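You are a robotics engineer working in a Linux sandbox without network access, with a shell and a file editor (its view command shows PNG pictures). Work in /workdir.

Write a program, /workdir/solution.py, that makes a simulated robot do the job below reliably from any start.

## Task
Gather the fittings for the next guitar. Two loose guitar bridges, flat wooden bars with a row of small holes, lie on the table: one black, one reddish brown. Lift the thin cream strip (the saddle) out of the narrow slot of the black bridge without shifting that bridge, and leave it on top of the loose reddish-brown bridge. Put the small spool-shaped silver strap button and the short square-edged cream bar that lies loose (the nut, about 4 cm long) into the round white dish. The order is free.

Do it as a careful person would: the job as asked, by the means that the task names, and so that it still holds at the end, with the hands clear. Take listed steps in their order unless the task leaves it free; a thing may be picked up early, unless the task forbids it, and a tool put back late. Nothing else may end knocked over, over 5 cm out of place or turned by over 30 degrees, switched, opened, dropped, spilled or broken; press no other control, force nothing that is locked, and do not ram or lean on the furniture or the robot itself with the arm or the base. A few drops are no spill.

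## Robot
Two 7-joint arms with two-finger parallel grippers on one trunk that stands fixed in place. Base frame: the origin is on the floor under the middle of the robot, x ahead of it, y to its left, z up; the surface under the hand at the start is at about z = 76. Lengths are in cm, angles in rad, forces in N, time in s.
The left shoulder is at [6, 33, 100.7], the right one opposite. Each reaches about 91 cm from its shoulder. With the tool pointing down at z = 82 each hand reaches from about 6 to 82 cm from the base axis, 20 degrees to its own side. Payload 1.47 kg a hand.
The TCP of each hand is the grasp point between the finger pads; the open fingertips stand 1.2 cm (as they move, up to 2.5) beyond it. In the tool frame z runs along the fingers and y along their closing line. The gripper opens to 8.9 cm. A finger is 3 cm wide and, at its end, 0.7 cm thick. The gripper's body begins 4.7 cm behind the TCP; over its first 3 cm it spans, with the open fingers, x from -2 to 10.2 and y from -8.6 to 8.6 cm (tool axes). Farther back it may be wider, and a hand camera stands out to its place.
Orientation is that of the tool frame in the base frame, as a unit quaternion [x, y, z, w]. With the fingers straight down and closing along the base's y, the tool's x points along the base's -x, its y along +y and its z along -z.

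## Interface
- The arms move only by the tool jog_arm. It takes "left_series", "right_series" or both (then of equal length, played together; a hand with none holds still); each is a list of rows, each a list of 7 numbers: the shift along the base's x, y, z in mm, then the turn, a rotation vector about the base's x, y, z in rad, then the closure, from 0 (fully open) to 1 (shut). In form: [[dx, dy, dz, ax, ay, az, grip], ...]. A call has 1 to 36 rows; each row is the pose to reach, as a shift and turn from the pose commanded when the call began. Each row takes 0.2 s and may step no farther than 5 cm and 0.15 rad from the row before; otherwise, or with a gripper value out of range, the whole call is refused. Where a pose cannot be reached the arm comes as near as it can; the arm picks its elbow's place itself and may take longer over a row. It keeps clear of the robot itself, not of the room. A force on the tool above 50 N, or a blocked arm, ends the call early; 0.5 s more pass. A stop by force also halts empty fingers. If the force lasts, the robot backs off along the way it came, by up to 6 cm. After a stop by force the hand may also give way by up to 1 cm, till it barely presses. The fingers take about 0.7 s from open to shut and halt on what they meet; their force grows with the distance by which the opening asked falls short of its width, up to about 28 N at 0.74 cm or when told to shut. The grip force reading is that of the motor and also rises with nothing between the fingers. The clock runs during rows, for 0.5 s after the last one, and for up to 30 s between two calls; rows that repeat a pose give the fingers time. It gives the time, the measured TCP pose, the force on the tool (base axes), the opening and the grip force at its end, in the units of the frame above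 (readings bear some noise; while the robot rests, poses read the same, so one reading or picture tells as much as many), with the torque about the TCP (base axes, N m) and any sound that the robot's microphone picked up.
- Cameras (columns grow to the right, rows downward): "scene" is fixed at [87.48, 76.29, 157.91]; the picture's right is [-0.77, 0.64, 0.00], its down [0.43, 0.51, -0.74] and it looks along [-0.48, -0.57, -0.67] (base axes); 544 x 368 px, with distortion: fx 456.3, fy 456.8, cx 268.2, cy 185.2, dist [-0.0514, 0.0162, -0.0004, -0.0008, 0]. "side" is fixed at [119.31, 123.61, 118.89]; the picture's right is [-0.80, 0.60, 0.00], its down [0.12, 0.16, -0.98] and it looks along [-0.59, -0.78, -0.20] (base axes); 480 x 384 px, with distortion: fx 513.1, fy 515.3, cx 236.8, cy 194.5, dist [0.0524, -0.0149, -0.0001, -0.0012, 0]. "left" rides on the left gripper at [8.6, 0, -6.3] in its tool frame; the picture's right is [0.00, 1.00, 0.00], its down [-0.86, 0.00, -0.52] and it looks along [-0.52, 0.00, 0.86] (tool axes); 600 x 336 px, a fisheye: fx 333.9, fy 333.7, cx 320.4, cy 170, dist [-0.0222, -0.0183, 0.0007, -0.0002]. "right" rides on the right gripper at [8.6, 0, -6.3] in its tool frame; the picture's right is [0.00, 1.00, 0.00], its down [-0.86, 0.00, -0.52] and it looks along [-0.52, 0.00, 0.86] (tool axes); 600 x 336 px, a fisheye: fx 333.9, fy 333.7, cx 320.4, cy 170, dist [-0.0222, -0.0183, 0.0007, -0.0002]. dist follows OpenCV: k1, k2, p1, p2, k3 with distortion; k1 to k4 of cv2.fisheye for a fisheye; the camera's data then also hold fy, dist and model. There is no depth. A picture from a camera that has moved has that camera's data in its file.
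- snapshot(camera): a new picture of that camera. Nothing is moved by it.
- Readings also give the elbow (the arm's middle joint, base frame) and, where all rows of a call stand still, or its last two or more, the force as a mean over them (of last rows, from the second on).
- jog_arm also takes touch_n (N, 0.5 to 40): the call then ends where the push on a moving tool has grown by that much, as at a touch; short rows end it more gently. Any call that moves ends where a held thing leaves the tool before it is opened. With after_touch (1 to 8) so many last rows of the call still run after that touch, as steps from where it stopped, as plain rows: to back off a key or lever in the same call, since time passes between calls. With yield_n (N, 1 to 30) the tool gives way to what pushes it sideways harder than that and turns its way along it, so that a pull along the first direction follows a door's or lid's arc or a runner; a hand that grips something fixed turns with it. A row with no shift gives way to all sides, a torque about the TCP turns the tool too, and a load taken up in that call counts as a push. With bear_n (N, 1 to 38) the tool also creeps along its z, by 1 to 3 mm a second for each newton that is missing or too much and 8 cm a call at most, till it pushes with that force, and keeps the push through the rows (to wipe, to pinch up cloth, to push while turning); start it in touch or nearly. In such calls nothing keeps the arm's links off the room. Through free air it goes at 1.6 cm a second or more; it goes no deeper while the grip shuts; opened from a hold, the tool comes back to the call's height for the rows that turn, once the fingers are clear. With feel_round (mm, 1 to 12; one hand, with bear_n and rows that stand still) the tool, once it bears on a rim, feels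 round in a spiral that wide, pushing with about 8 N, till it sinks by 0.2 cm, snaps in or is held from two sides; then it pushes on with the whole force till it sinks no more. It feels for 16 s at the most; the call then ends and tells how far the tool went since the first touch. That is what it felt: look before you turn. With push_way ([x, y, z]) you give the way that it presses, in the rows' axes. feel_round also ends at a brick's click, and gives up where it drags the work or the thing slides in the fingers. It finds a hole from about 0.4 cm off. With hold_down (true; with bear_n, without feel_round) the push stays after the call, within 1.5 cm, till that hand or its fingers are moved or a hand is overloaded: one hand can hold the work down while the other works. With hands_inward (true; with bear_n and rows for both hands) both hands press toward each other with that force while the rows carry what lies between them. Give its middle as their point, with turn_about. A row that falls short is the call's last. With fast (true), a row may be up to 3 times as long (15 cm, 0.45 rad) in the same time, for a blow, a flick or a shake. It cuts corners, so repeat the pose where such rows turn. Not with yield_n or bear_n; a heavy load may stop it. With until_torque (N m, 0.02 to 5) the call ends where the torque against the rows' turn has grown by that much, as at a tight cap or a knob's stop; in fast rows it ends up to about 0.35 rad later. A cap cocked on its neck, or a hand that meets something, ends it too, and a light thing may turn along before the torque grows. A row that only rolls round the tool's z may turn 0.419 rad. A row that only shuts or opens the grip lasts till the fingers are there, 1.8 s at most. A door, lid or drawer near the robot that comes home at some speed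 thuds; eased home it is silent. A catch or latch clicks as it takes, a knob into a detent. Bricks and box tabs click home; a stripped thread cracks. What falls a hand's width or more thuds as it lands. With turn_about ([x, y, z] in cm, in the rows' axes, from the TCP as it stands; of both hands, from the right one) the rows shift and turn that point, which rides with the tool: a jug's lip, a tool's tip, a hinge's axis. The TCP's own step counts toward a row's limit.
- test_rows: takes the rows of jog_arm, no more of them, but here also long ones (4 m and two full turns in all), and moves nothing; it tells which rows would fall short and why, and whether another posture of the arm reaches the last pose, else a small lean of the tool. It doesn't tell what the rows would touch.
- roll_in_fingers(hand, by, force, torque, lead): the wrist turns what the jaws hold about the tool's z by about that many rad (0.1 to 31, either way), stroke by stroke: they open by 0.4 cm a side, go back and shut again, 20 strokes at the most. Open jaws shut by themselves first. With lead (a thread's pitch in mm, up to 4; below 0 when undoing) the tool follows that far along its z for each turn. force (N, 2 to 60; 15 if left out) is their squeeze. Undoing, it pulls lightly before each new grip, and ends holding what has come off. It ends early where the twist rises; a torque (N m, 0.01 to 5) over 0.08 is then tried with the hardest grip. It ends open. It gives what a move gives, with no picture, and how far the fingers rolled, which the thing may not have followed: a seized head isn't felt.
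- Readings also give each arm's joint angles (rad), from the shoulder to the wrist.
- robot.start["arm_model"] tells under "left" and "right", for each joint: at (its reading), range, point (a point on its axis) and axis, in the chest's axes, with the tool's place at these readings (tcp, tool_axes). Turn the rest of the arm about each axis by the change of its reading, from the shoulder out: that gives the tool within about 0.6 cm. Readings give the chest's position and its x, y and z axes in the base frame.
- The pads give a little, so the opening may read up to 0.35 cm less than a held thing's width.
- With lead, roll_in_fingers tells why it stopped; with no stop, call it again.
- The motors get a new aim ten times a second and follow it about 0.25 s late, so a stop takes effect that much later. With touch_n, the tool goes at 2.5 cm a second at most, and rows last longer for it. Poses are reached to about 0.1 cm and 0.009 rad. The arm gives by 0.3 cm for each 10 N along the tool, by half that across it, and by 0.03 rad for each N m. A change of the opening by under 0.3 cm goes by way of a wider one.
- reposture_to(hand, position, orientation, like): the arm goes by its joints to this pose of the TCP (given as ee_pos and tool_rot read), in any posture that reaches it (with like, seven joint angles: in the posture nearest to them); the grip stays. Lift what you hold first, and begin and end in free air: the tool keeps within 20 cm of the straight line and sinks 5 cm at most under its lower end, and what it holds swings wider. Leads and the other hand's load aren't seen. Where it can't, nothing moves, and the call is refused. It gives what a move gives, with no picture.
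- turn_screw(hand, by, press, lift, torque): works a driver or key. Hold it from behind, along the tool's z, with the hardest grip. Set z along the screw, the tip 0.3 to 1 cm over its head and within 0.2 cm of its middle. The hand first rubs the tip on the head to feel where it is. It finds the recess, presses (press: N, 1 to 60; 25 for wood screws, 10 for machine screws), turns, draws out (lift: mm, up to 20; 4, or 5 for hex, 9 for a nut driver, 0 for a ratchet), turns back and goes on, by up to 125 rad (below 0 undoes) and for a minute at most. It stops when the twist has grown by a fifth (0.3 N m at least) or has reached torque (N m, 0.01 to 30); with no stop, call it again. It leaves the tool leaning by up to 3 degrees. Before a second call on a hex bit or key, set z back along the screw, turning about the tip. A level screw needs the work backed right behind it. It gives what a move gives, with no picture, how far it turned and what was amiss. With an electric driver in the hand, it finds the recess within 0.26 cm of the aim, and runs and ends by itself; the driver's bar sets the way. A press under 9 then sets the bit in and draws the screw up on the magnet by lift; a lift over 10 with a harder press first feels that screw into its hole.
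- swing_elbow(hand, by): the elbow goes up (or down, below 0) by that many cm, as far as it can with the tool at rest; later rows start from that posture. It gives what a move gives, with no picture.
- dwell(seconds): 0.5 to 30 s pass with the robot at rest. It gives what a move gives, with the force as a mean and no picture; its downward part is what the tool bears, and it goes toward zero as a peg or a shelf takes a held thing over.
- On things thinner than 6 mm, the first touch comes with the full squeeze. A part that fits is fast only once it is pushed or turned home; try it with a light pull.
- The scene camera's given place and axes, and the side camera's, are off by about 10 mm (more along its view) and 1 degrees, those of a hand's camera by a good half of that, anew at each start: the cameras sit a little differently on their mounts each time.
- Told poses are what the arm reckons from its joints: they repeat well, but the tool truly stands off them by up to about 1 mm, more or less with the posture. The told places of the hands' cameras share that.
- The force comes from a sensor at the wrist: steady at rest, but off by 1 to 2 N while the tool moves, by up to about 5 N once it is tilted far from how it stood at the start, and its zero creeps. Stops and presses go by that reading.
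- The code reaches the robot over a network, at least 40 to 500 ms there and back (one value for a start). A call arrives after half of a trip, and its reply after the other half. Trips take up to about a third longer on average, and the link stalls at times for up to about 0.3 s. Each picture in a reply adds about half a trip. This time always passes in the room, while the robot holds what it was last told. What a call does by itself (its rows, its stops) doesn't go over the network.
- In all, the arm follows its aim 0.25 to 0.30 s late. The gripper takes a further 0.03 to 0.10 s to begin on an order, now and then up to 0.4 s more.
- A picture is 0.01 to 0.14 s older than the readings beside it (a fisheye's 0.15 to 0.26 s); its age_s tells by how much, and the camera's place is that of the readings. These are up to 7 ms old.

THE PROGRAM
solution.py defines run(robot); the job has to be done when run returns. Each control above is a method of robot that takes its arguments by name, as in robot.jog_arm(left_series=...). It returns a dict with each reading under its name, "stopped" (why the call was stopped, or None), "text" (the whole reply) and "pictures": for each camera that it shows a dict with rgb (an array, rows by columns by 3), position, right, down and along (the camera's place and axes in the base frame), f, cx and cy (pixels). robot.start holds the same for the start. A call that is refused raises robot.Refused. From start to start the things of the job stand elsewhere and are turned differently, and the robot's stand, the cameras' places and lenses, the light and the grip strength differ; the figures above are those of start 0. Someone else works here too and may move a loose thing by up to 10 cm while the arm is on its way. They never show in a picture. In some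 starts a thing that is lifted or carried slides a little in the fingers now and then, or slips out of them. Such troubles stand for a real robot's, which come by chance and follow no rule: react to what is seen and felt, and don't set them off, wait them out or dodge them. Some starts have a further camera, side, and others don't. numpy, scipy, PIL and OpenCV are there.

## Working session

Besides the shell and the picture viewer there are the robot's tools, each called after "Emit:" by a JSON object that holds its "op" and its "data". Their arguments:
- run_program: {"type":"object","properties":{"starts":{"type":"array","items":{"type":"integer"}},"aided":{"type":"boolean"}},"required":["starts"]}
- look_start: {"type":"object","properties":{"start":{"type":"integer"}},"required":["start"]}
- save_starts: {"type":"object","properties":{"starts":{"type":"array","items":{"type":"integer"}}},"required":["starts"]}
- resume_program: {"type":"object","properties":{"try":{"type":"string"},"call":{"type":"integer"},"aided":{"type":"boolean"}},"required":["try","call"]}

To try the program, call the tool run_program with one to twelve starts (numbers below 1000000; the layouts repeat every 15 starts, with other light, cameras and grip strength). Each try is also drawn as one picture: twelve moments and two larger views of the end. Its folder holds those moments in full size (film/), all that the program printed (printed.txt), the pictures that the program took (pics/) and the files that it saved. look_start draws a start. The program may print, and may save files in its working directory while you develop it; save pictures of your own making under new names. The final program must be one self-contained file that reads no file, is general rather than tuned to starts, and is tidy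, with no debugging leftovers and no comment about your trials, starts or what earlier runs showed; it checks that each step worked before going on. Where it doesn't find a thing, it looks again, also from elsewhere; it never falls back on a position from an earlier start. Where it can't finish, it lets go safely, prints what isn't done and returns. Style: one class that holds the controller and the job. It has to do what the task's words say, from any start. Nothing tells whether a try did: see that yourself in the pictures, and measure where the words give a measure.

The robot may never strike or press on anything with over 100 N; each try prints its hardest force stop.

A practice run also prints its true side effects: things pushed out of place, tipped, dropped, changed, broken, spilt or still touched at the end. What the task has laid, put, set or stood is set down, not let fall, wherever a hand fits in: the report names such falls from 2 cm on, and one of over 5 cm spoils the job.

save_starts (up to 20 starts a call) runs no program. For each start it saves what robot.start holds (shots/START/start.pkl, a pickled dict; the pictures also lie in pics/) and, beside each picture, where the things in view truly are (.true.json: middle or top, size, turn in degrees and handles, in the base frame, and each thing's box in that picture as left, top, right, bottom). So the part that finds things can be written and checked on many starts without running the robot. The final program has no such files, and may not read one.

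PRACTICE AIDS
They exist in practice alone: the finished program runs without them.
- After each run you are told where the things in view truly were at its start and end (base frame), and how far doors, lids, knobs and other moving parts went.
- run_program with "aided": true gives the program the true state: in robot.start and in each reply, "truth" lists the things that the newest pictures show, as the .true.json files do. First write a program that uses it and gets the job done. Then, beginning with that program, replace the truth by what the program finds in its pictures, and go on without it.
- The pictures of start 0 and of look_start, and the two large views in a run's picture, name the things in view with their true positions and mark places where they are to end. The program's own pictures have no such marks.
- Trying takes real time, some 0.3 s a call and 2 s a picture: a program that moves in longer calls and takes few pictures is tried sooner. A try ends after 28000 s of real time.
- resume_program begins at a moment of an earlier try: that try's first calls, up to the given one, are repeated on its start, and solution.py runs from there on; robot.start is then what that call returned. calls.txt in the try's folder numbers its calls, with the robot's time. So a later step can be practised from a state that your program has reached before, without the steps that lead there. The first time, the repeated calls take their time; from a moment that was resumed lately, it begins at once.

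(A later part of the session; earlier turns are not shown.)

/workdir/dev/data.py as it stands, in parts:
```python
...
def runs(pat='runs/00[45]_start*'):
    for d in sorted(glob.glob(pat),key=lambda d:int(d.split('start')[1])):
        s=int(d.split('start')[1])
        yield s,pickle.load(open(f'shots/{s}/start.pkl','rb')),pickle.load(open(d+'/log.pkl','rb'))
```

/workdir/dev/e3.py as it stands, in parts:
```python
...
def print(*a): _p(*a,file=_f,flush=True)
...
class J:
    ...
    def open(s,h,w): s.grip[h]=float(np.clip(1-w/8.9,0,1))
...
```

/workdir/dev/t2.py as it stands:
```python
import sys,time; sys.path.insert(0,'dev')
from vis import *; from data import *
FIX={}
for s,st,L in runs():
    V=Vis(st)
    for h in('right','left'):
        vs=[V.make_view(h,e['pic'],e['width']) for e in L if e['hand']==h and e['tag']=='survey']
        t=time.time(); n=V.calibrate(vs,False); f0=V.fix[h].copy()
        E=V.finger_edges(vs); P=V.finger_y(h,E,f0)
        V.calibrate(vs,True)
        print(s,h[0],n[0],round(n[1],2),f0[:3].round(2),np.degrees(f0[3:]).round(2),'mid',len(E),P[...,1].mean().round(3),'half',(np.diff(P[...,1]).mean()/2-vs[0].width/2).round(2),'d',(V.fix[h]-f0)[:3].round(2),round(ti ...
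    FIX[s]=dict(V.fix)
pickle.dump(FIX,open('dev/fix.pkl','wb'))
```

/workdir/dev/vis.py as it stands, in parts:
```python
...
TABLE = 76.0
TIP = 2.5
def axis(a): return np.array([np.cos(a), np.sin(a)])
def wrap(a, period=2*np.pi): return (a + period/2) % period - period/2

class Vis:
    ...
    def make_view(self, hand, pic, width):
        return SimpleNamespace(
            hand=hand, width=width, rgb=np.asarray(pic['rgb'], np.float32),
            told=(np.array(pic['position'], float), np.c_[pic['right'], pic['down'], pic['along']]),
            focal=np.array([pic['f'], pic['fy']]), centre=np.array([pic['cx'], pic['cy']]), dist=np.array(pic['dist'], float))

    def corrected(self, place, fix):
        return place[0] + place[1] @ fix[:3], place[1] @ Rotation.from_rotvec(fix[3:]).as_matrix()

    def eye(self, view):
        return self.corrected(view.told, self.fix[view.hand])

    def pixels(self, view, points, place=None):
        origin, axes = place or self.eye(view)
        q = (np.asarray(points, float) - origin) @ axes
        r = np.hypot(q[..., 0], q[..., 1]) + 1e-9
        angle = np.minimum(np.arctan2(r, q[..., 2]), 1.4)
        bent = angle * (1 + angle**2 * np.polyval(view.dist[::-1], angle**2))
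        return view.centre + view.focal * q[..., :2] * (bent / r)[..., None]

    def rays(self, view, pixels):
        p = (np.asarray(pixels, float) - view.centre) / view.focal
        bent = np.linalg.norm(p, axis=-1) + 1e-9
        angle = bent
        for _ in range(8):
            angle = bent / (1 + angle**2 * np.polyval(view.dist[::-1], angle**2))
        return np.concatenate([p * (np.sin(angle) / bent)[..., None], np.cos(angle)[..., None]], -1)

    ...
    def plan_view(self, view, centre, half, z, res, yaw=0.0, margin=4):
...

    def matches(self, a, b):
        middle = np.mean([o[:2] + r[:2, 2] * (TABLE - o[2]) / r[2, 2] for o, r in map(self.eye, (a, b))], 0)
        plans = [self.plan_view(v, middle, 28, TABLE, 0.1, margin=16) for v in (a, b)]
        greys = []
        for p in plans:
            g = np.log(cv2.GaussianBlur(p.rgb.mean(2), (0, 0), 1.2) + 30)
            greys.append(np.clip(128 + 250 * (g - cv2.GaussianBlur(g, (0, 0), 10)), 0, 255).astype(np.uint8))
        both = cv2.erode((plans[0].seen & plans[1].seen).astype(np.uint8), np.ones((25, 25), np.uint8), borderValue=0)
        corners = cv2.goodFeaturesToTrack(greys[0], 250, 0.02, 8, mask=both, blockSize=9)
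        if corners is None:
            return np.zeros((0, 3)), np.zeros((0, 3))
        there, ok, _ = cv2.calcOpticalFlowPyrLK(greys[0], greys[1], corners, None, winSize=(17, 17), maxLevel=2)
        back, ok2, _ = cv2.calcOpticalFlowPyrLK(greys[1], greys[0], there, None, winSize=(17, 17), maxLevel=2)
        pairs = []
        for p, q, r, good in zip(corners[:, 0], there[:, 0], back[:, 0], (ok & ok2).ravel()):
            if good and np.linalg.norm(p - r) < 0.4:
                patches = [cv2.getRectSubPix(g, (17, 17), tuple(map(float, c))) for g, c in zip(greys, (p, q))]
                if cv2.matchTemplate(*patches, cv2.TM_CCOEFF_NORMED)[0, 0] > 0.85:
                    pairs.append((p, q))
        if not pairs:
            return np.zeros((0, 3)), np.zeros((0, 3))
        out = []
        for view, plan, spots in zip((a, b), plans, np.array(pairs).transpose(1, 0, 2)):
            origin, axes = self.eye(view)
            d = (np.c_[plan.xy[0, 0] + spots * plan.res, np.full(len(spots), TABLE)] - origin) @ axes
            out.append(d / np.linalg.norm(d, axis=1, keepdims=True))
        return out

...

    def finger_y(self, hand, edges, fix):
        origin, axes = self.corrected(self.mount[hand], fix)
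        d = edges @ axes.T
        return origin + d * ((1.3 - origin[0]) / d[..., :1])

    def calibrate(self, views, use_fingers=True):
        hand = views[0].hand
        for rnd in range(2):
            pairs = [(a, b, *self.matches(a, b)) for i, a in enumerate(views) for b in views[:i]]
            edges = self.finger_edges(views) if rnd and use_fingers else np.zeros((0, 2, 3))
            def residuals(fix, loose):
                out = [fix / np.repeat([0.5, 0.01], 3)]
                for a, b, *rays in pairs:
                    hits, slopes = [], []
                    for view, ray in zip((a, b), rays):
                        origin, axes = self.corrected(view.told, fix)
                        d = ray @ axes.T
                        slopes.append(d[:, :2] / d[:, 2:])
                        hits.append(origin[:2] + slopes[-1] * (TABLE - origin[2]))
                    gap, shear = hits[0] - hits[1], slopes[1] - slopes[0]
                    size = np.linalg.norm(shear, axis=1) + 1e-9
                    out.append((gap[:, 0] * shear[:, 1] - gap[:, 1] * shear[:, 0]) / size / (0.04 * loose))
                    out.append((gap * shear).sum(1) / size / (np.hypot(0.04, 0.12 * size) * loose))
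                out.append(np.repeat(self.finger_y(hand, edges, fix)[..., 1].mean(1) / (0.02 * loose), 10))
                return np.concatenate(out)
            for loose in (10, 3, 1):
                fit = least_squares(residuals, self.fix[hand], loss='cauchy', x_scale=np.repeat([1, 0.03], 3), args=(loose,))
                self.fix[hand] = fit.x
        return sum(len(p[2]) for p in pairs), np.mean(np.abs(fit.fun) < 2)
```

View /workdir/pics/m.png

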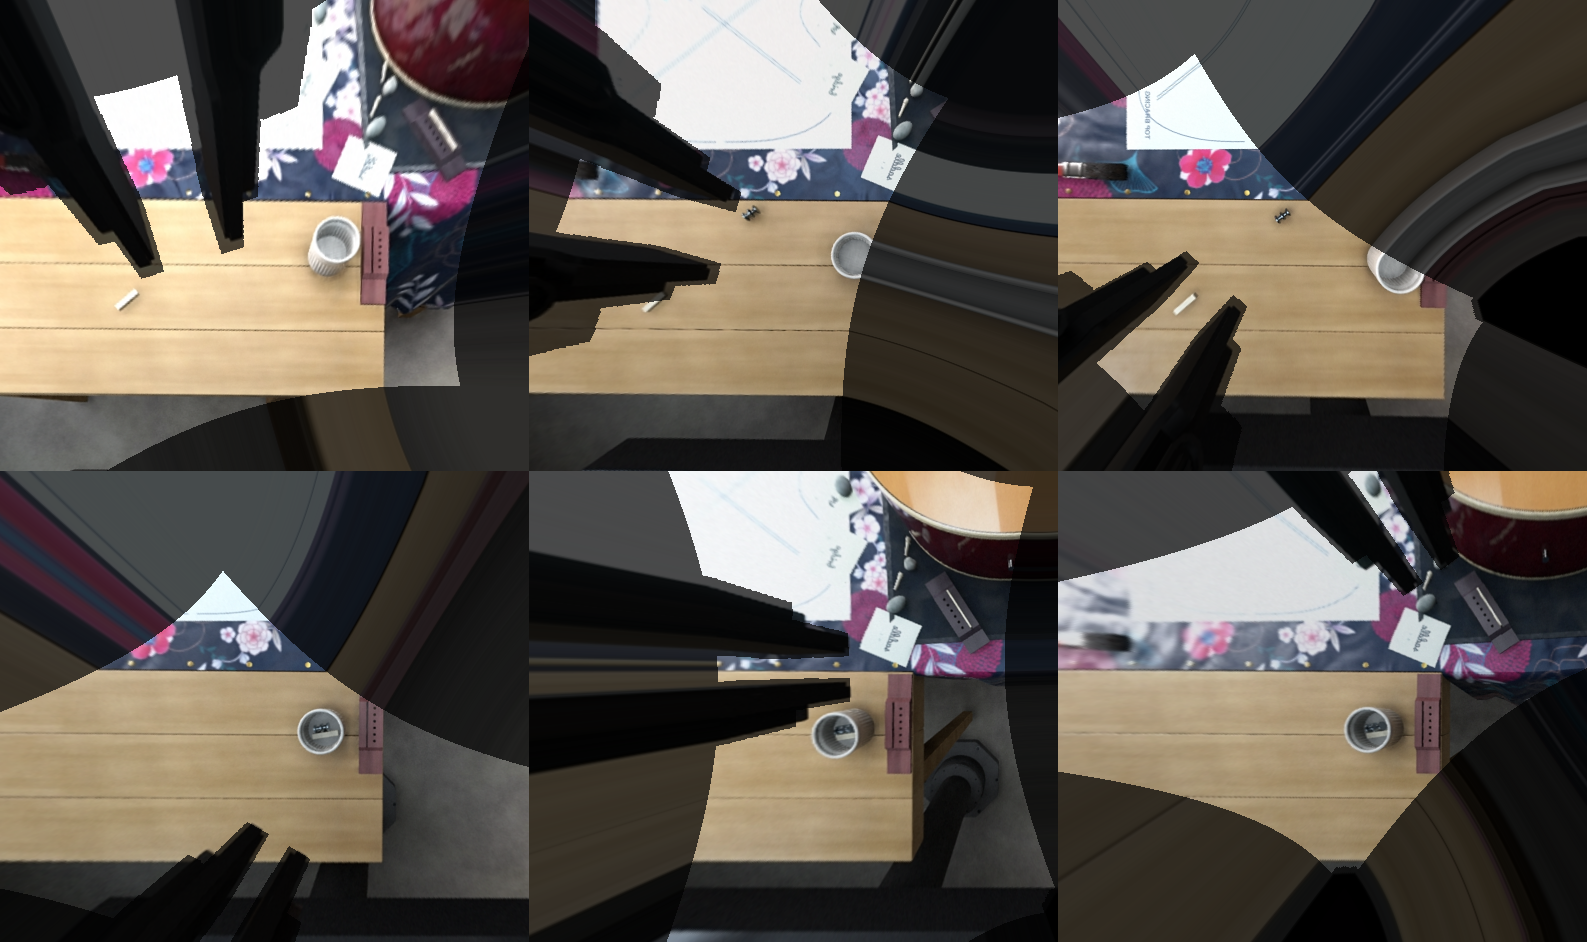

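```bash
cd /workdir && python3 - <<'E'
s=open('dev/vis.py').read()
a=s.index("    def matches(");b=s.index("    def finger_y(")
s=s[:a]+'''    def matches(self, a, b, search):
        middle = np.mean([o[:2] + r[:2, 2] * (TABLE - o[2]) / r[2, 2] for o, r in map(self.eye, (a, b))], 0)
        plans = [self.plan_view(v, middle, 30, TABLE, 0.1, margin=4 + search // 2) for v in (a, b)]
        greys = [cv2.GaussianBlur(np.sqrt(p.rgb.mean(2)), (0, 0), 1.0) for p in plans]
        both = cv2.erode((plans[0].seen & plans[1].seen).astype(np.uint8), np.ones((21, 21), np.uint8))
        edge = search + 12
        both[:edge] = both[-edge:] = both[:, :edge] = both[:, -edge:] = 0
        corners = cv2.goodFeaturesToTrack(greys[0], 200, 0.004, 8, mask=both, blockSize=9)
        spots = []
        for u, v in [] if corners is None else corners[:, 0].astype(int):
            r = search + 10
            fit = cv2.matchTemplate(greys[1][v - r:v + r + 1, u - r:u + r + 1],
                                    greys[0][v - 10:v + 11, u - 10:u + 11], cv2.TM_CCOEFF_NORMED)
            j, i = np.unravel_index(fit.argmax(), fit.shape)
            if fit[j, i] < 0.85 or not (0 < i < 2 * search and 0 < j < 2 * search):
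                continue
            gy, gx = np.gradient(fit[j - 1:j + 2, i - 1:i + 2])
            bend = -np.array([[np.diff(fit[j, i - 1:i + 2], 2)[0], (gx[2, 1] - gx[0, 1]) / 2],
                              [(gx[2, 1] - gx[0, 1]) / 2, np.diff(fit[j - 1:j + 2, i], 2)[0]]])
            if np.linalg.eigvalsh(bend)[0] > 0.012:
                shift = np.array([i, j]) - search + np.linalg.solve(bend, [gx[1, 1], gy[1, 1]])
                spots.append([(u, v), (u, v) + shift])
        xy = plans[0].xy[0, 0] + 0.1 * np.reshape(spots, (-1, 2, 2))
        points = np.dstack([xy, np.full(xy.shape[:2], TABLE)])
        return [(points[:, k] - self.eye(v)[0]) @ self.eye(v)[1] for k, v in enumerate((a, b))]

    def finger_edges(self, views):
        grey = np.max([v.rgb.mean(2) for v in views], 0)
        view = views[0]
        place = self.corrected(self.mount[view.hand], self.fix[view.hand])
        out = []
        for z in np.linspace(TIP - 1.5, TIP - 0.4, 10):
            (left, row), (right, _) = self.pixels(view, [(1.3, s * (view.width / 2 + 1.6), z) for s in (-1, 1)], place).round().astype(int)
            line = grey[row - 1:row + 2, left:right + 1].mean(0)
            edge = []
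            for run, origin, way in ((line, left, 1), (line[::-1], right, -1)):
                k = int(np.argmax(run < line.min() + 35))
                if k > 6 and run[k - 6] > line.min() + 70:
                    dark, light = run[k + 3], run[k - 5]
                    edge.append(origin + way * (k - 4.5 + np.clip((run[k - 4:k + 3] - dark) / (light - dark), 0, 1).sum()))
            if len(edge) == 2:
                out.append([(edge[0], row), (edge[1], row)])
        return self.rays(view, np.reshape(out, (-1, 2, 2)))

'''+s[b:]
s=s.replace("for rnd in range(2):","for rnd, search in enumerate((28, 7)):").replace("self.matches(a, b))","self.matches(a, b, search))").replace("for loose in (10, 3, 1):","for loose in (20, 6, 2) if not rnd else (2, 1):")
open('dev/vis.py','w').write(s)
E
python3 dev/t2.py 2>&1 | awk '{printf "%s\n",$0}' | sed -e 's/  */ /g' | cut -c1-100 | paste - - | cut -c1-200
cat > dev/t4.py <<'E'
import sys,time; sys.path.insert(0,'dev')
from vis import *; from data import *
FIX=pickle.load(open('dev/fix.pkl','rb'))
def col(V,v,p):
    px=V.pixels(v,p).reshape(-1,2).round().astype(int); px=np.clip(px,0,[599,335]); c=np.median(v.rgb[px[:,1],px[:,0]],0); return c
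def f(c): c=np.log(c+8); return '%3d %5.2f %5.2f'%(np.exp(c.mean())-8,c[0]-c[1],c[1]-c[2])
for s,st,L in runs():
    V=Vis(st); V.fix=FIX[s]; out=[]
    for tag,items in (('look bone nut',[('bone nut',0,76.6),('bone nut',2.0,76)]),('done bone saddle',[('bone saddle',0,77.8),('rosewood bridge',1.6,76.9),('rosewood bridge',3.5,76)]),('look bone saddle',[('bone saddle',0,77.5),('bone saddle',-0.7,77.1)])):
        e=[e for e in L if e['tag']==tag]
        if not e: continue
        e=e[0]; v=V.make_view(e['hand'],e['pic'],e['width'])
        for n,off,z in items:
            t=e['truth'][n]; a=np.radians(t['yaw'])
            out.append(f(col(V,v,[np.r_[t['centre'][:2]+axis(a)*u+axis(a+np.pi/2)*off*sg,z] for u in np.linspace(-1.5,1.5,9) for sg in((1,-1) if off>0 else (1,))])))
    print('%2d'%s,' | '.join(out))
E
echo "nut | wood || saddle | rose | wood || saddle | ebony"; python3 dev/t4.py
```

```text
1 r 126 0.84 [ 0.14 -0.3 0.58] [-0.18 0.53 -0.62] mid 10 0.151 half 0.91 d [-0.2 -0.02 0.12] 1.4	1 l 120 0.84 [ 0.11 -0.05 0.33] [-0.21 0.4 -0.16] mid 10 -0.041 half 0.75 d [ 0.05 0.03 -0.01] 1.4
2 r 112 0.87 [-0.63 -0.66 -0.55] [-0.38 0.05 0.28] mid 10 -0.025 half 0.76 d [ 0.03 -0.01 -0.04] 1.4	2 l 138 0.86 [-0.42 -0.22 0.92] [-0.02 0.05 -0.35] mid 10 0.112 half 0.74 d [-0.15 -0.03 -0.09] 1.4
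3 r 67 0.81 [0.41 0.28 0.22] [-0.02 -0.04 -0.89] mid 10 0.089 half 0.76 d [-0.12 0.06 0.21] 1.3	3 l 147 0.79 [-0. -0.53 1.49] [ 0.1 -0.54 0.58] mid 9 0.14 half 0.76 d [-0.18 -0.12 -0.03] 1.5
4 r 45 0.89 [ 0.28 -0.15 -0.38] [ 0. -0.1 -0.87] mid 10 0.12 half 0.93 d [-0.16 0.01 0.24] 1.4	4 l 160 0.75 [-0.42 -0.81 1.44] [ 0.17 0.35 -0.16] mid 10 0.091 half 0.92 d [-0.14 -0.03 -0.06] 1.6
5 r 136 0.81 [-0.01 -0.25 0.43] [ 0.11 -0.51 0.34] mid 10 -0.01 half 0.77 d [ 0.02 0.01 -0.01] 1.5	5 l 150 0.78 [ 0.3 -0.09 0.34] [-0.17 0.29 0.35] mid 10 -0.098 half 0.75 d [0.12 0.05 0.04] 1.6
6 r 48 0.78 [-0.08 -0.22 -0.11] [ 0.3 -0.36 0.14] mid 10 0.069 half 0.75 d [-0.09 0.04 0.11] 1.4	6 l 149 0.8 [0.14 0.62 0.29] [0.24 0.49 0.59] mid 9 0.044 half 0.72 d [-0.06 -0.03 -0.03] 1.4
7 r 133 0.8 [-0.36 -0.09 -0.53] [-0.16 0.22 -0.24] mid 10 0.053 half 0.81 d [-0.07 0.01 0.07] 1.4	7 l 147 0.78 [ 0.21 -0.09 -0.7 ] [ 0.25 0.32 -0.11] mid 9 0.077 half 0.74 d [-0.1 -0.09 -0.01] 1.5
8 r 150 0.79 [0.23 0.32 0.43] [ 0.19 -0.1 -0.28] mid 10 -0.082 half 0.74 d [ 0.11 0.03 -0.08] 1.4	8 l 157 0.85 [ 0.27 -0.85 0.61] [ 0.67 0.13 -0.29] mid 10 0.017 half 0.85 d [-0.01 -0.02 0.01] 1.5
9 r 104 0.76 [ 0.16 -0.43 -0.56] [-0.87 -0.1 0.56] mid 10 0.144 half 0.79 d [-0.19 0.03 0.21] 1.4	9 l 141 0.79 [-0.09 0.28 0.89] [-0.37 0.19 0.16] mid 9 -0.04 half 0.81 d [0.05 0.02 0.03] 1.5
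10 r 142 0.8 [-0.7 -0.42 -0.21] [-0.39 0.54 0.13] mid 10 -0.164 half 0.78 d [ 0.22 0.01 -0.16] 1.4	10 l 148 0.76 [-0.16 -0.05 0.96] [ 0.1 -0.41 -0.28] mid 9 0.15 half 0.75 d [-0.18 -0.07 -0.01] 1.5
11 r 120 0.81 [0.44 0.09 0.19] [-0.41 0.31 -0.73] mid 10 0.031 half 0.84 d [-0.04 -0.02 0.06] 1.5	11 l 134 0.78 [ 0.44 -0.05 -0.23] [-0.05 -0.09 -0.08] mid 10 -0.025 half 0.73 d [ 0.04 -0. 0.03] 1.5
12 r 121 0.63 [0.45 0.65 0.96] [ 0.05 -0.89 1.1 ] mid 10 0.149 half 0.6 d [-0.21 -0.15 0.13] 1.4	12 l 93 0.88 [-0.2 0.06 0.28] [-0.46 0.25 0.04] mid 10 -0.065 half 0.78 d [0.09 0.01 0.03] 1.4
13 r 144 0.9 [ 0.15 -0.43 0.44] [ 0.12 0.63 -0.91] mid 10 -0.115 half 0.81 d [ 0.16 0.02 -0.13] 1.4	13 l 175 0.83 [ 0.12 0.08 -0.29] [-0.24 0.05 0.47] mid 9 0.067 half 0.77 d [-0.09 -0.02 -0.05] 1.5
14 r 123 0.86 [ 0.37 -0.29 -1.97] [-0.26 -0.26 0.65] mid 10 0.194 half 0.87 d [-0.28 -0.05 0.23] 1.5	14 l 140 0.86 [ 0.08 -0.62 1.25] [-0.29 -0.39 -0.15] mid 10 -0.097 half 0.92 d [0.13 0.09 0.01] 1.6
15 r 98 0.73 [ 0.62 -0.66 1.78] [ 0.4 -0.26 -1.03] mid 10 -0.094 half 0.83 d [ 0.14 -0.49 0.34] 1.5	15 l 125 0.79 [ 0.13 -0.2 -0.03] [0.52 0.42 0.15] mid 10 0.069 half 0.74 d [-0.1 -0.06 -0.03] 1.6
nut | wood || saddle | rose | wood || saddle | ebony
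 1 232  0.03  0.08 | 146  0.18  0.31 | 184  0.03  0.09 |  98  0.33 -0.01 | 145  0.17  0.30 | 223  0.02  0.10 |  76  0.06 -0.06
 2 223 -0.05  0.04 | 158  0.09  0.21 | 209  0.03  0.04 |  98  0.33 -0.05 | 145  0.15  0.23 | 235  0.00  0.05 |  77  0.02 -0.10
 3 217 -0.04  0.03 | 146  0.11  0.23 | 204 -0.02  0.03 |  82  0.31 -0.07 | 124  0.13  0.24 |  78 -0.02  0.00 |  60  0.02 -0.17
 4 245  0.01  0.05 | 176  0.14  0.24 |  39  0.26 -0.05 |  62  0.30 -0.01 |  60  0.05  0.15 | 208  0.00  0.02 |  79  0.01 -0.11
 5 217 -0.07  0.02 | 150  0.05  0.20 | 120 -0.01 -0.02 |  84  0.25 -0.12 | 123  0.11  0.19 | 234 -0.02 -0.01 |  81  0.01 -0.16
 6 232 -0.10  0.02 | 160  0.04  0.20 | 252  0.00  0.03 | 104  0.31 -0.06 | 149  0.13  0.27 | 224 -0.01  0.06 |  67  0.01 -0.12
 7 254  0.00  0.00 | 177  0.11  0.25 | 186  0.00  0.08 |  58  0.05 -0.09
 8 200 -0.08  0.03 | 131  0.07  0.22 | 165  0.01  0.03 |  63  0.28 -0.10 |  98  0.12  0.23 | 211 -0.03  0.01 |  73 -0.01 -0.14
 9 226  0.02  0.07 | 160  0.14  0.25 | 207 -0.01  0.07 |  88  0.32 -0.04 | 139  0.14  0.28 | 204 -0.00  0.07 |  69  0.03 -0.09
10 252  0.00  0.03 | 179  0.13  0.26 | 251 -0.03  0.00 | 103  0.25 -0.08 | 150  0.06  0.23 | 146 -0.08  0.01 |  82 -0.05 -0.13
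11 248 -0.03  0.03 | 180  0.08  0.23 |  93  0.05  0.10 |  67  0.34 -0.03 | 109  0.14  0.30 | 211 -0.00  0.08 |  75  0.02 -0.05
12 216  0.00  0.04 | 148  0.14  0.24 | 216  0.00  0.06 | 107  0.28 -0.04 | 144  0.12  0.26 | 250 -0.00  0.04 |  80  0.02 -0.11
13 244 -0.10 -0.01 | 166  0.04  0.17 | 215 -0.01  0.02 |  82  0.34 -0.10 | 124  0.13  0.23 | 100  0.00  0.01 |  61  0.02 -0.17
14 223 -0.01  0.05 | 159  0.12  0.25 |  51  0.30  0.04 |  81  0.31  0.02 | 127  0.15  0.30 | 203  0.01  0.08 |  66  0.07 -0.08
15 234 -0.02  0.02 | 177  0.09  0.21 | 139  0.00  0.03 |  88  0.29 -0.06 | 131  0.12  0.25 | 251 -0.01  0.02 |  75  0.00 -0.14
```

```bash
cd /workdir && cat > dev/det.py <<'E'
from vis import *
WOOD = np.array([0.11, 0.24])
CREAM = np.array([-0.02, 0.04])
ROSE = np.array([0.30, -0.05])
BARS = {
    'nut': (4.3, 0.9, 0.6, CREAM),
    'seated': (7.2, 0.3, 1.5, CREAM),
    'upright': (7.2, 0.3, 0.9, CREAM),
    'flat': (7.2, 0.9, 0.3, CREAM),
    'rosewood': (17.0, 4.0, 0.55, ROSE),
}
RIM, DISH_HEIGHT = 3.27, 3.5
BUTTON = (2.3, 1.5)

class Det(Vis):
    cast = None
    def tones(self, hand, rgb):
        r, g, b = np.moveaxis(np.log(rgb + 8), -1, 0)
        cast = self.cast[hand]
        return np.dstack([(r + g + b) / 3, r - g - cast[0], g - b - cast[1]]).astype(np.float32)

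    def balance(self, views):
        hand = views[0].hand
        self.cast[hand] = np.zeros(2)
        rgb = np.vstack([cv2.blur(v.rgb, (5, 5))[::4, ::4] for v in views])
        tint = self.tones(hand, rgb)[(rgb.min(2) > 50) & (rgb.max(2) < 245)][:, 1:]
        mode = WOOD
        for radius in (0.14, 0.1, 0.07, 0.05):
            near = np.linalg.norm(tint - mode, axis=1) < radius
            if near.sum() > 200:
                mode = np.median(tint[near], 0)
        self.cast[hand] = mode - WOOD

    def chart(self, view, centre, half, z, yaw=0.0, res=None):
        origin = self.eye(view)[0]
        height = origin[2] - z
        plan = self.plan_view(view, centre, half, z, res or float(np.clip(height / 330, 0.05, 0.1)), yaw)
        plan.seen &= np.linalg.norm(plan.xy - origin[:2], axis=2) < 1.6 * height
        plan.tone = self.tones(view.hand, cv2.GaussianBlur(plan.rgb, (0, 0), 0.7))
        plan.tone[~plan.seen] = np.nan
        plan.origin, plan.z = origin, z
        return plan

    def sample(self, plan, xy, image=None):
        image = plan.tone if image is None else image
        at = ((xy - plan.xy[0, 0]) / plan.res).astype(np.float32).reshape(len(xy), -1, 2)
        out = [cv2.remap(image, at[k:k + 20000], None, cv2.INTER_LINEAR, borderValue=(np.nan,) * 4) for k in range(0, len(at), 20000)]
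        return np.concatenate(out).reshape(xy.shape[:-1] + image.shape[2:])

    def placed(self, poses, local):
        poses = np.atleast_2d(poses)
        along, across = axis(poses[:, 2]).T[:, None], axis(poses[:, 2] + np.pi / 2).T[:, None]
        return poses[:, None, :2] + local[None, :, :1] * along + local[None, :, 1:] * across

    def mean_seen(self, values, axis=-1):
        seen = np.isfinite(values)
        return np.where(seen, values, 0).sum(axis) / np.maximum(seen.sum(axis), 1e-9)

    def woodiness(self, tone):
        return np.exp(-((tone[..., 1:] - WOOD) ** 2).sum(-1) / 0.11 ** 2)

    def bar_scores(self, plan, poses, length, width, tint):
        gap = 1.6 * plan.res + 0.012 * length + 0.03 * width
        inset = min(gap, width / 2)
        u = np.linspace(-1, 1, 10) * (length / 2 - 0.3)
        v = np.array([-0.25, 0, 0.25]) * (width - inset)
        edge = np.array([(a, s * width / 2, 0, s) for s in (-1, 1) for a in u] + [(s * length / 2, b, s, 0) for s in (-1, 1) for b in v])
        depth = np.where(edge[:, 2:3] != 0, 1.6 * gap, inset)
        inner = self.sample(plan, self.placed(poses, edge[:, :2] - edge[:, 2:] * depth))
        outer = self.sample(plan, self.placed(poses, edge[:, :2] + edge[:, 2:] * np.maximum(depth, gap)))
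        step = (inner - outer) * [1, 2, 2]
        if tint is CREAM:
            step[..., 0] = np.maximum(step[..., 0], 0)
        contrast = (step ** 2).sum(-1)
        contrast = contrast / (contrast + (0.13 if tint is CREAM else 0.25) ** 2)
        sides, ends = contrast[:, :20].reshape(-1, 2, 10), contrast[:, 20:].reshape(-1, 2, 3)
        end_seen = np.isfinite(ends).all(2)
        end_score = np.where(end_seen, self.mean_seen(ends), 0.8).min(1) * end_seen.any(1)
        miss = ((inner[..., 1:] - tint) ** 2).sum(-1) / (0.12 if tint is CREAM else 0.15) ** 2
        light = inner[..., 0] - self.mean_seen(inner[..., 0])[:, None]
        fit = self.mean_seen(np.exp(-miss - (light / (0.25 if tint is CREAM else 0.6)) ** 2))
        share = np.isfinite(sides).mean((1, 2))
        return self.mean_seen(sides).prod(1) ** 0.75 * np.sqrt(end_score) * fit * np.clip(share / 0.3 - 1, 0, 1)

    def bar_guesses(self, plan, length, width):
        light = np.log(cv2.GaussianBlur(plan.rgb, (0, 0), 0.7) + 8)
        guesses = []
        for image in (light[..., 2] * 100 - 305, (light[..., 0] - light[..., 1]) * 250 + 100):
            lines = cv2.createLineSegmentDetector().detect(np.clip(image, 0, 255).astype(np.uint8))[0]
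            for ends in [] if lines is None else lines.reshape(-1, 2, 2):
                a, b = plan.xy[0, 0] + ends * plan.res
                size = np.linalg.norm(b - a)
                if size < 0.22 * length or not plan.seen[tuple(ends.mean(0).astype(int).clip(0, np.array(plan.seen.shape[::-1]) - 1)[::-1])]:
                    continue
                yaw = np.arctan2(*(b - a)[::-1])
                slack = abs(length - size) / 2 + 0.3
                local = np.array([(t, s * (width / 2 + extra)) for t in np.arange(-slack, slack, 0.1 + length / 70)
                                  for s in (-1, 1) for extra in (0, 0.12)])
                xy = self.placed(np.r_[(a + b) / 2, yaw], local)[0]
                guesses.append(np.c_[xy, np.full(len(xy), yaw)])
        return np.vstack(guesses) if guesses else np.zeros((0, 3))

    def peaks(self, poses, scores, apart, count=4):
        order = np.argsort(-scores)
        out = []
        while len(order) and len(out) < count:
            out.append(poses[order[0]])
            order = order[np.linalg.norm(poses[order, :2] - out[-1][:2], axis=1) > apart]
        return out

    def snap_to_edges(self, view, pose, length, width, z):
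        for _ in range(2):
            plan = self.chart(view, pose, (length / 2 + 0.8, width / 2 + 0.6), z, pose[2], 0.025)
            tone = np.dstack([np.exp(plan.tone[..., 0] - 5), plan.tone[..., 1:]])
            v, u = ((np.arange(n) - n // 2) * plan.res for n in tone.shape[:2])
            slices = np.array_split(np.nonzero(abs(u) < length / 2 - 0.3)[0], 12)
            window = 0.2 + 0.04 * width
            middles = []
            for cols in slices:
                slope = np.gradient(tone[:, cols].mean(1), axis=0)
                found = []
                for s in (-1, 1):
                    near = abs(v - s * width / 2) < window
                    w = np.maximum(-s * slope[near, 0], 0) ** 2 if width < 0.5 else (slope[near] ** 2).sum(1)
                    found.append(w @ v[near] / (w.sum() + 1e-12))
                if np.isfinite(found).all():
                    middles.append((u[cols].mean(), np.mean(found)))
            if len(middles) < 4:
                break
            a, b = np.array(middles).T
            tilt, offset = least_squares(lambda p: p[0] * a + p[1] - b, [0, np.median(b)], loss='cauchy', f_scale=0.02).x
            slope = (np.gradient(tone[abs(v - offset) < 0.3 * width].mean(0), axis=0) ** 2).sum(1)
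            shifts = [u[near][slope[near].argmax()] - s * length / 2 for s in (-1, 1)
                      for near in [abs(u - s * length / 2) < 0.45] if np.isfinite(slope[near]).all()]
            pose = np.r_[self.placed(pose, np.array([[np.mean(shifts) if shifts else 0, offset]]))[0, 0], pose[2] + tilt]
        return pose

    def surroundings(self, plan, pose, length, width):
        ring = np.array([(a * (length / 2 + 0.8), b * (width / 2 + 0.8)) for a in np.linspace(-1, 1, 9) for b in (-1, 1)])
        return self.sample(plan, self.placed(pose, ring))[0]

    def find_bars(self, view, kind, centre, half, base=TABLE):
        length, width, height, tint = BARS[kind]
        plan = self.chart(view, centre, np.add(half, length / 2 + 1), base + height)
        guesses = self.bar_guesses(plan, length, width)
        if not len(guesses):
            return []
        found = []
        nudges = np.array([(a, b, c) for a in (-2, -1, 0, 1, 2) for b in (-1, -0.5, 0, 0.5, 1) for c in (-1, -0.5, 0, 0.5, 1)])
        for pose in self.peaks(guesses, self.bar_scores(plan, guesses, length, width, tint), width / 2 + 0.8, 5):
            for size in (0.16, 0.07):
                poses = np.c_[self.placed(pose, nudges[:, :2] * size)[0], pose[2] + nudges[:, 2] * size * 2.5 / length]
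                scores = self.bar_scores(plan, poses, length, width, tint)
                pose = poses[scores.argmax()]
            if scores.max() > 0.15:
                around = self.surroundings(plan, pose, length, width)
                inside = self.mean_seen(self.sample(plan, self.placed(pose, np.outer(np.linspace(-0.4, 0.4, 9), [length, 0])))[0, :, 0])
                pose = self.snap_to_edges(view, pose, length, width, plan.z)
                found.append(SimpleNamespace(kind=kind, xy=pose[:2], yaw=pose[2], top=plan.z, score=scores.max(),
                                             wood=self.mean_seen(self.woodiness(around)), dark=inside - self.mean_seen(around[:, 0])))
        return sorted(found, key=lambda f: -f.score)

    def rim_scores(self, plan, white, centres):
        ways = axis(np.linspace(0, 2 * np.pi, 24, endpoint=False)).T
        inner, rim, outer = (self.sample(plan, centres[:, None, :2] + r * ways, white) for r in (RIM - 0.5, RIM, RIM + 0.5))
        ridge = np.clip((rim - inner) / 0.2, -1, 1) + np.clip((rim - outer) / 0.2, -1, 1)
        tone = self.sample(plan, centres[:, None, :2] + RIM * ways)
        neutral = np.exp(-((tone[..., 1:] - [-0.02, 0.01]) ** 2).sum(-1) / 0.15 ** 2)
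        share = np.isfinite(ridge).mean(1)
        return self.mean_seen(ridge / 2 * neutral) * np.clip(share / 0.25 - 1, 0, 1)

    def find_dish(self, view, centre, half):
        plan = self.chart(view, centre, np.add(half, RIM + 1), TABLE + DISH_HEIGHT)
        white = np.where(plan.seen, np.log(cv2.GaussianBlur(plan.rgb.min(2), (0, 0), 0.08 / plan.res) + 8), np.nan).astype(np.float32)
        stride = int(0.3 / plan.res)
        centres = plan.xy[::stride, ::stride].reshape(-1, 2)
        found = []
        nudges = np.mgrid[-3:4, -3:4].reshape(2, -1).T
        for xy in self.peaks(centres, self.rim_scores(plan, white, centres), 2, 3):
            for size in (0.1, 0.04):
                scores = self.rim_scores(plan, white, xy + nudges * size)
                weight = np.exp((scores - scores.max()) / 0.02)
                xy = xy + weight @ nudges * size / weight.sum()
            found.append(SimpleNamespace(kind='dish', xy=xy, yaw=0.0, top=plan.z, score=scores.max()))
        return sorted(found, key=lambda f: -f.score)

    def find_button(self, view, centre, half):
        length, diameter = BUTTON
        plan = self.chart(view, centre, np.add(half, 3), TABLE + diameter / 2)
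        disc = lambda r: cv2.getStructuringElement(cv2.MORPH_ELLIPSE, (2 * int(round(r / plan.res)) + 1,) * 2)
        small = cv2.resize(plan.rgb, None, fx=plan.res / 0.25, fy=plan.res / 0.25, interpolation=cv2.INTER_AREA)
        ground = cv2.resize(cv2.medianBlur(small.astype(np.uint8), 21), plan.rgb.shape[1::-1]).astype(np.float32)
        change = plan.tone - self.tones(view.hand, ground)
        odd = np.hypot(change[..., 0] / 0.7, np.linalg.norm(change[..., 1:], axis=2) / 0.17) > 1
        mask = cv2.morphologyEx(odd.astype(np.uint8), cv2.MORPH_CLOSE, disc(0.2))
        mask = cv2.morphologyEx(mask, cv2.MORPH_OPEN, disc(0.2))
        mask = cv2.morphologyEx(mask, cv2.MORPH_CLOSE, disc(0.35))
        ways = axis(np.linspace(0, 2 * np.pi, 24, endpoint=False)).T
        yaws = np.radians(np.arange(0, 180, 3))
        axes = np.vstack([np.c_[axis(yaws).T, 0 * yaws], [0, 0, 1]])
        found = []
        for contour in cv2.findContours(mask, cv2.RETR_LIST, cv2.CHAIN_APPROX_NONE)[0]:
            hull = cv2.convexHull(contour)
            if not 1.2 < cv2.contourArea(hull) * plan.res ** 2 < 9:
                continue
            outline = plan.xy[0, 0] + hull[:, 0] * plan.res
            slope = (outline.mean(0) - plan.origin[:2]) / (plan.z - plan.origin[2])
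            normals = np.c_[ways, -ways @ slope]
            lengthwise = abs(axes @ normals.T)
            model = length / 2 * lengthwise + diameter / 2 * np.sqrt(np.maximum((normals ** 2).sum(1) - lengthwise ** 2, 0))
            excess = (outline @ ways.T).max(0) - model
            centres = excess @ ways / 12
            rest = excess - centres @ ways.T
            misfit = np.hypot(rest.std(1), 0.5 * (rest.mean(1) + 0.07))
            k = misfit.argmin()
            inside = np.zeros_like(mask)
            cv2.fillConvexPoly(inside, hull, 1)
            body = change[inside > 0]
            tint = np.median(plan.tone[inside > 0][:, 1:], 0)
            around = self.sample(plan, centres[k][None, None] + (model[k][:, None] + 0.6) * ways)[0]
            if not np.isfinite(body).all() or np.isfinite(around).mean() < 0.7:
                continue
            shade = np.percentile(body[:, 0], [20, 97])
            score = np.exp(-(misfit[k] / 0.17) ** 2 - ((tint - [0, 0.05]) ** 2).sum() / 0.25 ** 2) * np.clip(np.diff(shade)[0] / 0.8, 0, 1) * np.clip(-shade[0] / 0.5, 0, 1)
            upright = k == len(yaws)
            found.append(SimpleNamespace(kind='button', xy=centres[k] + upright * slope * (length - diameter) / 2, yaw=None if upright else yaws[k],
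                                         top=TABLE + BUTTON[0 if upright else 1], score=score, wood=self.mean_seen(self.woodiness(around)),
                                         dark=(misfit[k], rest[k].mean(), *tint, *shade)))
        return sorted(found, key=lambda f: -f.score)
E
cat > dev/t5.py <<'E'
import sys,time; sys.path.insert(0,'dev')
from det import *; from data import *
FIX=pickle.load(open('dev/fix.pkl','rb'))
kind=sys.argv[1]
name={'nut':'bone nut','seated':'bone saddle','rosewood':'rosewood bridge','dish':'glue dish','button':'strap button'}[kind]
tags={'nut':['look bone nut','hover bone nut'],'seated':['look bone saddle','hover bone saddle'],'rosewood':['over bone saddle','done bone saddle'],'dish':['over bone nut','over strap button','done strap button'],'button':['look strap button','hover strap button']}[kind]
t0=time.time()
for s,st,L in runs():
    V=Det(st); V.fix=FIX[s]; V.cast={}
    for h in V.fix: V.balance([V.make_view(h,e['pic'],e['width']) for e in L if e['hand']==h and e['tag']=='survey'])
    out=[]
    E=[e for e in L if e['tag']=='survey' and e['hand']==('left' if kind=='seated' else 'right')]+[[e for e in L if e['tag']==t][0] for t in tags if any(e['tag']==t for e in L)]
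    for e in E:
        v=V.make_view(e['hand'],e['pic'],e['width']); t=e['truth'][name]; c=np.array(t['centre'][:2])
        centre,half=((55,-10),(35,45)) if e['tag']=='survey' else (c,12)
        F=V.find_dish(v,centre,half) if kind=='dish' else V.find_button(v,centre,half) if kind=='button' else V.find_bars(v,kind,centre,half)
        good=[f for f in F if np.linalg.norm(f.xy-c)<1.2]; bad=[f for f in F if np.linalg.norm(f.xy-c)>2.5]
        o='--'
        if good:
            f=good[0]; a=np.radians(t['yaw']); d=f.xy-c
            o='%2d'%(f.score*99)
            if e['tag']!='survey': o+='(%+d,%+d,%s)'%(round(d@axis(a)*100),round(d@axis(a+np.pi/2)*100),'U' if f.yaw is None else '' if kind=='dish' else '%.1f'%np.degrees(wrap(f.yaw-a,np.pi)))
        out.append(o+'/%d'%(bad[0].score*99 if bad else 0))
    print('%2d'%s,' '.join(out))
print(time.time()-t0)
E
for k in nut seated; do echo $k; python3 dev/t5.py $k > /tmp/$k.txt 2>&1 & done; wait; paste /tmp/nut.txt /tmp/seated.txt; for k in rosewood dish; do python3 dev/t5.py $k > /tmp/$k.txt 2>&1 & done; wait; paste /tmp/rosewood.txt /tmp/dish.txt; python3 dev/t5.py button
```

```text
nut
seated
 1 80/52 80/62 78/45 89(-12,-9,-0.0)/22 81(-9,-4,0.2)/17	 1 --/51 90/69 88/79 89(+3,+0,-0.2)/63 95(-7,+2,-0.2)/43
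 2 59/71 63/58 77/48 83(-5,-3,0.6)/26 83(+0,-5,0.2)/0	 2 --/57 90/65 92/63 91(+0,-2,-0.2)/43 90(-7,-3,-0.3)/51
 3 62/78 74/53 85/41 85(-10,+4,0.7)/29 83(-1,+1,0.9)/18	 3 --/46 92/58 93/57 93(-2,-15,-0.5)/54 86(-5,-10,-0.5)/34
 4 81/46 76/46 89/33 90(+17,-8,0.3)/0 88(+2,+0,0.5)/0	 4 --/45 88/66 87/66 94(-10,+6,0.1)/66 94(-9,-2,-0.1)/35
 5 56/61 --/54 75/26 81(+0,-1,0.3)/36 83(-1,-5,0.3)/0	 5 --/50 90/58 83/65 89(+3,-2,-0.1)/45 81(+6,-1,-0.2)/54
 6 85/51 82/48 75/49 88(-7,+2,0.3)/0 84(+11,-2,0.4)/0	 6 --/43 93/69 87/69 94(+12,+0,-0.7)/54 92(-5,+0,-0.6)/40
 7 75/51 77/47 79/44 80(-3,+4,-0.5)/0 85(-3,+7,-0.2)/0	 7 --/54 88/68 86/54 89(-17,+3,-0.2)/51 85(-19,+2,-0.2)/56
 8 74/71 81/48 76/35 82(-13,+3,0.3)/35 83(-7,-5,0.0)/17	 8 --/54 89/56 86/65 88(-16,-3,-0.3)/42 83(-34,-1,-0.5)/36
 9 90/48 89/44 72/38 90(-1,-5,0.4)/36 88(-4,-6,0.2)/19	 9 --/36 94/67 90/67 94(-12,+0,-0.4)/61 91(-14,-4,-0.5)/44
10 84/59 83/48 80/38 90(+2,+10,0.9)/39 83(+5,+5,0.9)/35	10 --/57 90/56 86/64 94(-14,-14,-0.6)/47 86(-17,-11,-0.5)/66
11 81/78 --/39 --/36 86(+18,-1,0.8)/37 87(+10,+3,0.9)/0	11 --/48 91/73 83/67 95(+17,-7,-0.5)/59 94(+2,-4,-0.7)/49
12 83/52 71/52 70/45 87(-2,-3,-0.2)/46 84(-1,+0,-0.2)/22	12 --/51 92/56 90/69 94(+4,-4,-0.5)/49 91(+8,+2,-0.4)/52
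13 59/72 81/55 76/50 78(-2,+10,0.1)/25 80(-3,+11,0.1)/0	13 --/62 92/71 91/65 90(-14,-15,-0.7)/50 89(-11,-15,-0.5)/53
14 87/53 82/52 --/30 91(-21,+21,0.2)/38 90(-15,+11,0.2)/34	14 --/53 91/75 87/63 95(-13,-9,-0.7)/52 93(-25,-8,-0.7)/54
15 81/53 85/46 79/41 89(-61,+7,0.6)/18 88(-84,+12,0.4)/0	15 --/40 94/67 85/70 95(+1,+4,-0.3)/60 93(+22,+4,-0.3)/58
34.85427117347717	34.89902353286743
 1 73/0 63/19 57/39 --/0 --/60	 1 96/36 93/37 97/25 83(-9,+14,)/17 83(-9,+16,)/19 88(-13,+3,)/26
 2 59/45 --/0 59/46 --/34 20(+90,-11,0.4)/61	 2 91/27 83/44 47/28 91(+5,+10,)/17 90(+4,+5,)/19 93(+11,+7,)/22
 3 69/0 --/0 68/26 --/30 --/55	 3 --/29 92/38 97/24 96(+1,+3,)/21 89(+2,+2,)/21 96(-3,-3,)/20
 4 79/25 --/0 --/0 --/0 --/63	 4 89/33 97/39 94/31 90(+7,-7,)/18 91(+9,-4,)/16 96(-4,+3,)/27
 5 65/17 70/37 58/0 --/39 --/63	 5 84/33 77/35 --/24 89(-1,-10,)/19 90(+13,+1,)/17 90(+0,-7,)/18
 6 73/20 22/0 69/30 17(+108,+2,-0.4)/0 --/59	 6 --/24 98/37 97/26 87(-4,+6,)/20 92(-6,+6,)/20 95(-8,-8,)/24
 7 71/36 --/16 69/43 70(+35,+45,1.7)/29	 7 92/33 88/32 95/23 84(+19,-6,)/22 82(+24,-5,)/20 94(+18,-9,)/23
 8 58/18 72/30 76/44 71(+116,-10,-0.0)/56 66(+12,-15,0.1)/64	 8 --/34 --/31 96/23 89(+15,-10,)/22 94(+22,-5,)/21 97(+18,-15,)/24
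 9 65/0 75/32 72/32 --/32 --/56	 9 97/30 96/35 82/25 92(+1,-15,)/17 90(+5,-7,)/18 97(+2,-14,)/24
10 62/27 70/35 70/19 --/31 --/55	10 93/37 97/40 97/20 95(+16,-18,)/22 95(+12,-16,)/20 97(+16,-10,)/24
11 61/39 70/61 74/19 --/29 --/57	11 98/31 95/42 32/28 84(-6,-20,)/20 90(-13,-18,)/20 97(-11,-14,)/25
12 57/0 66/46 40/27 --/29 --/59	12 --/36 31/31 97/20 94(-5,-1,)/30 96(-5,-3,)/29 95(-9,-9,)/24
13 74/25 59/0 72/28 --/21 --/56	13 86/32 --/40 97/25 78(-15,+19,)/20 79(-12,+24,)/18 93(-11,+11,)/22
14 65/46 73/25 74/45 --/53 --/61	14 97/38 95/31 --/24 94(+28,-2,)/20 88(+25,-10,)/25 96(+20,-13,)/28
15 60/0 70/23 63/0 73(+90,-22,-0.6)/31 68(+37,-14,0.4)/62	15 87/35 92/32 --/32 76(+80,+16,)/31 82(+69,+11,)/32 90(+64,+13,)/33
39.13750505447388	35.02177023887634
 1 62/0 76/4 44/12 71(+15,-14,-1.0)/28 50(+26,+0,U)/3
 2 51/2 79/14 41/2 82(-14,+5,0.0)/0 81(-12,+6,0.0)/0
 3 44/3 83/13 --/1 80(+23,-3,1.0)/0 78(+14,+1,-2.0)/0
 4 --/0 57/6 60/0 86(+0,+1,0.0)/0 78(+12,-6,6.0)/5
 5 51/11 56/12 33/27 73(+21,+1,1.0)/0 --/0
 6 57/1 --/12 51/3 86(+15,-1,-2.0)/13 36(+48,+6,1.0)/11
 7 48/4 46/12 85/28 76(-9,-5,1.0)/0 49(-11,-2,U)/0
 8 38/8 66/24 --/5 77(+24,-1,-1.0)/0 72(+18,-9,2.0)/0
 9 78/6 73/12 73/2 71(-14,-7,1.0)/33 73(-16,-6,1.0)/0
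10 57/4 84/14 --/9 86(+19,+10,2.0)/0 80(+23,+9,-1.0)/0
11 --/9 77/33 39/0 84(+2,+3,-2.0)/22 74(+12,+7,1.0)/8
12 60/1 79/0 69/11 81(+31,+7,-1.0)/2 78(+20,+11,-1.0)/0
13 --/13 --/30 --/0 --/11 --/0
14 69/9 57/23 61/6 84(-5,+14,1.0)/1 80(+4,+15,1.0)/0
15 67/26 --/2 60/0 90(+41,-15,-2.0)/0 89(+60,-9,1.0)/0
13.750988960266113
```

```bash
cd /workdir && cat > dev/t6.py <<'E'
import sys,time; sys.path.insert(0,'dev')
from det import *; from data import *
FIX=pickle.load(open('dev/fix.pkl','rb'))
D={s:(st,L) for s,st,L in runs()}
def get(s,tag,hand=None,k=0):
    st,L=D[s]; V=Det(st); V.fix=FIX[s]; V.cast={}
    for h in V.fix: V.balance([V.make_view(h,e['pic'],e['width']) for e in L if e['hand']==h and e['tag']=='survey'])
    e=[e for e in L if e['tag']==tag and hand in(None,e['hand'])][k]
    return V,V.make_view(e['hand'],e['pic'],e['width']),e['truth']
T=[]
for s,tag in((13,'look strap button'),(13,'hover strap button'),(5,'hover strap button'),(1,'hover strap button'),(6,'hover strap button'),(7,'hover strap button')):
    V,v,t=get(s,tag); p=V.plan_view(v,t['strap button']['centre'],5,76.75,0.04); T.append(p.rgb*(0.5+0.5*p.seen[...,None]))
for s,h,k,kind in((3,'right',0,'nut'),(11,'right',0,'nut'),(1,'right',1,'nut'),(1,'left',2,'seated'),(14,'left',1,'seated'),(13,'left',1,'seated')):
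    V,v,t=get(s,'survey',h,k); F=V.find_bars(v,kind,(55,-10),(35,45)); print([(f.xy.round(0).tolist(),round(f.score,2),round(float(f.wood),2),round(float(f.dark),2)) for f in F[:3]])
    c=t['bone nut' if kind=='nut' else 'bone saddle']['centre'][:2]; f=[f for f in F if np.linalg.norm(f.xy-c)>2][0]
    p=V.plan_view(v,f.xy,5,f.top,0.04,f.yaw); T.append(p.rgb)
cv2.imwrite('pics/m.png',np.vstack([np.hstack(T[:6]),np.hstack(T[6:])])[...,::-1].astype(np.uint8))
E
python3 dev/t6.py
```

```text
[([79.0, 5.0], np.float64(0.8), 0.0, 0.83), ([73.0, 16.0], np.float64(0.77), 0.0, 0.87), ([60.0, -19.0], np.float64(0.63), 0.92, 0.28)]
[([49.0, -34.0], np.float64(0.82), 0.98, 0.39), ([69.0, 22.0], np.float64(0.8), 0.0, 1.24), ([48.0, -25.0], np.float64(0.47), 0.46, 0.32)]
[([32.0, -0.0], np.float64(0.81), 0.74, 0.45), ([49.0, -30.0], np.float64(0.64), 0.28, 0.61), ([42.0, -29.0], np.float64(0.46), 0.49, 0.31)]
[([69.0, 10.0], np.float64(0.89), 0.0, 1.02), ([75.0, 11.0], np.float64(0.8), 0.0, 1.23), ([74.0, 13.0], np.float64(0.74), 0.0, 1.17)]
[([69.0, 15.0], np.float64(0.93), 0.0, 1.04), ([83.0, 4.0], np.float64(0.76), 0.08, 0.58), ([81.0, 8.0], np.float64(0.75), 0.15, 0.89)]
[([69.0, 20.0], np.float64(0.94), 0.0, 1.04), ([93.0, 3.0], np.float64(0.72), 0.01, 0.32), ([74.0, 27.0], np.float64(0.66), 0.0, 0.86)]
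```

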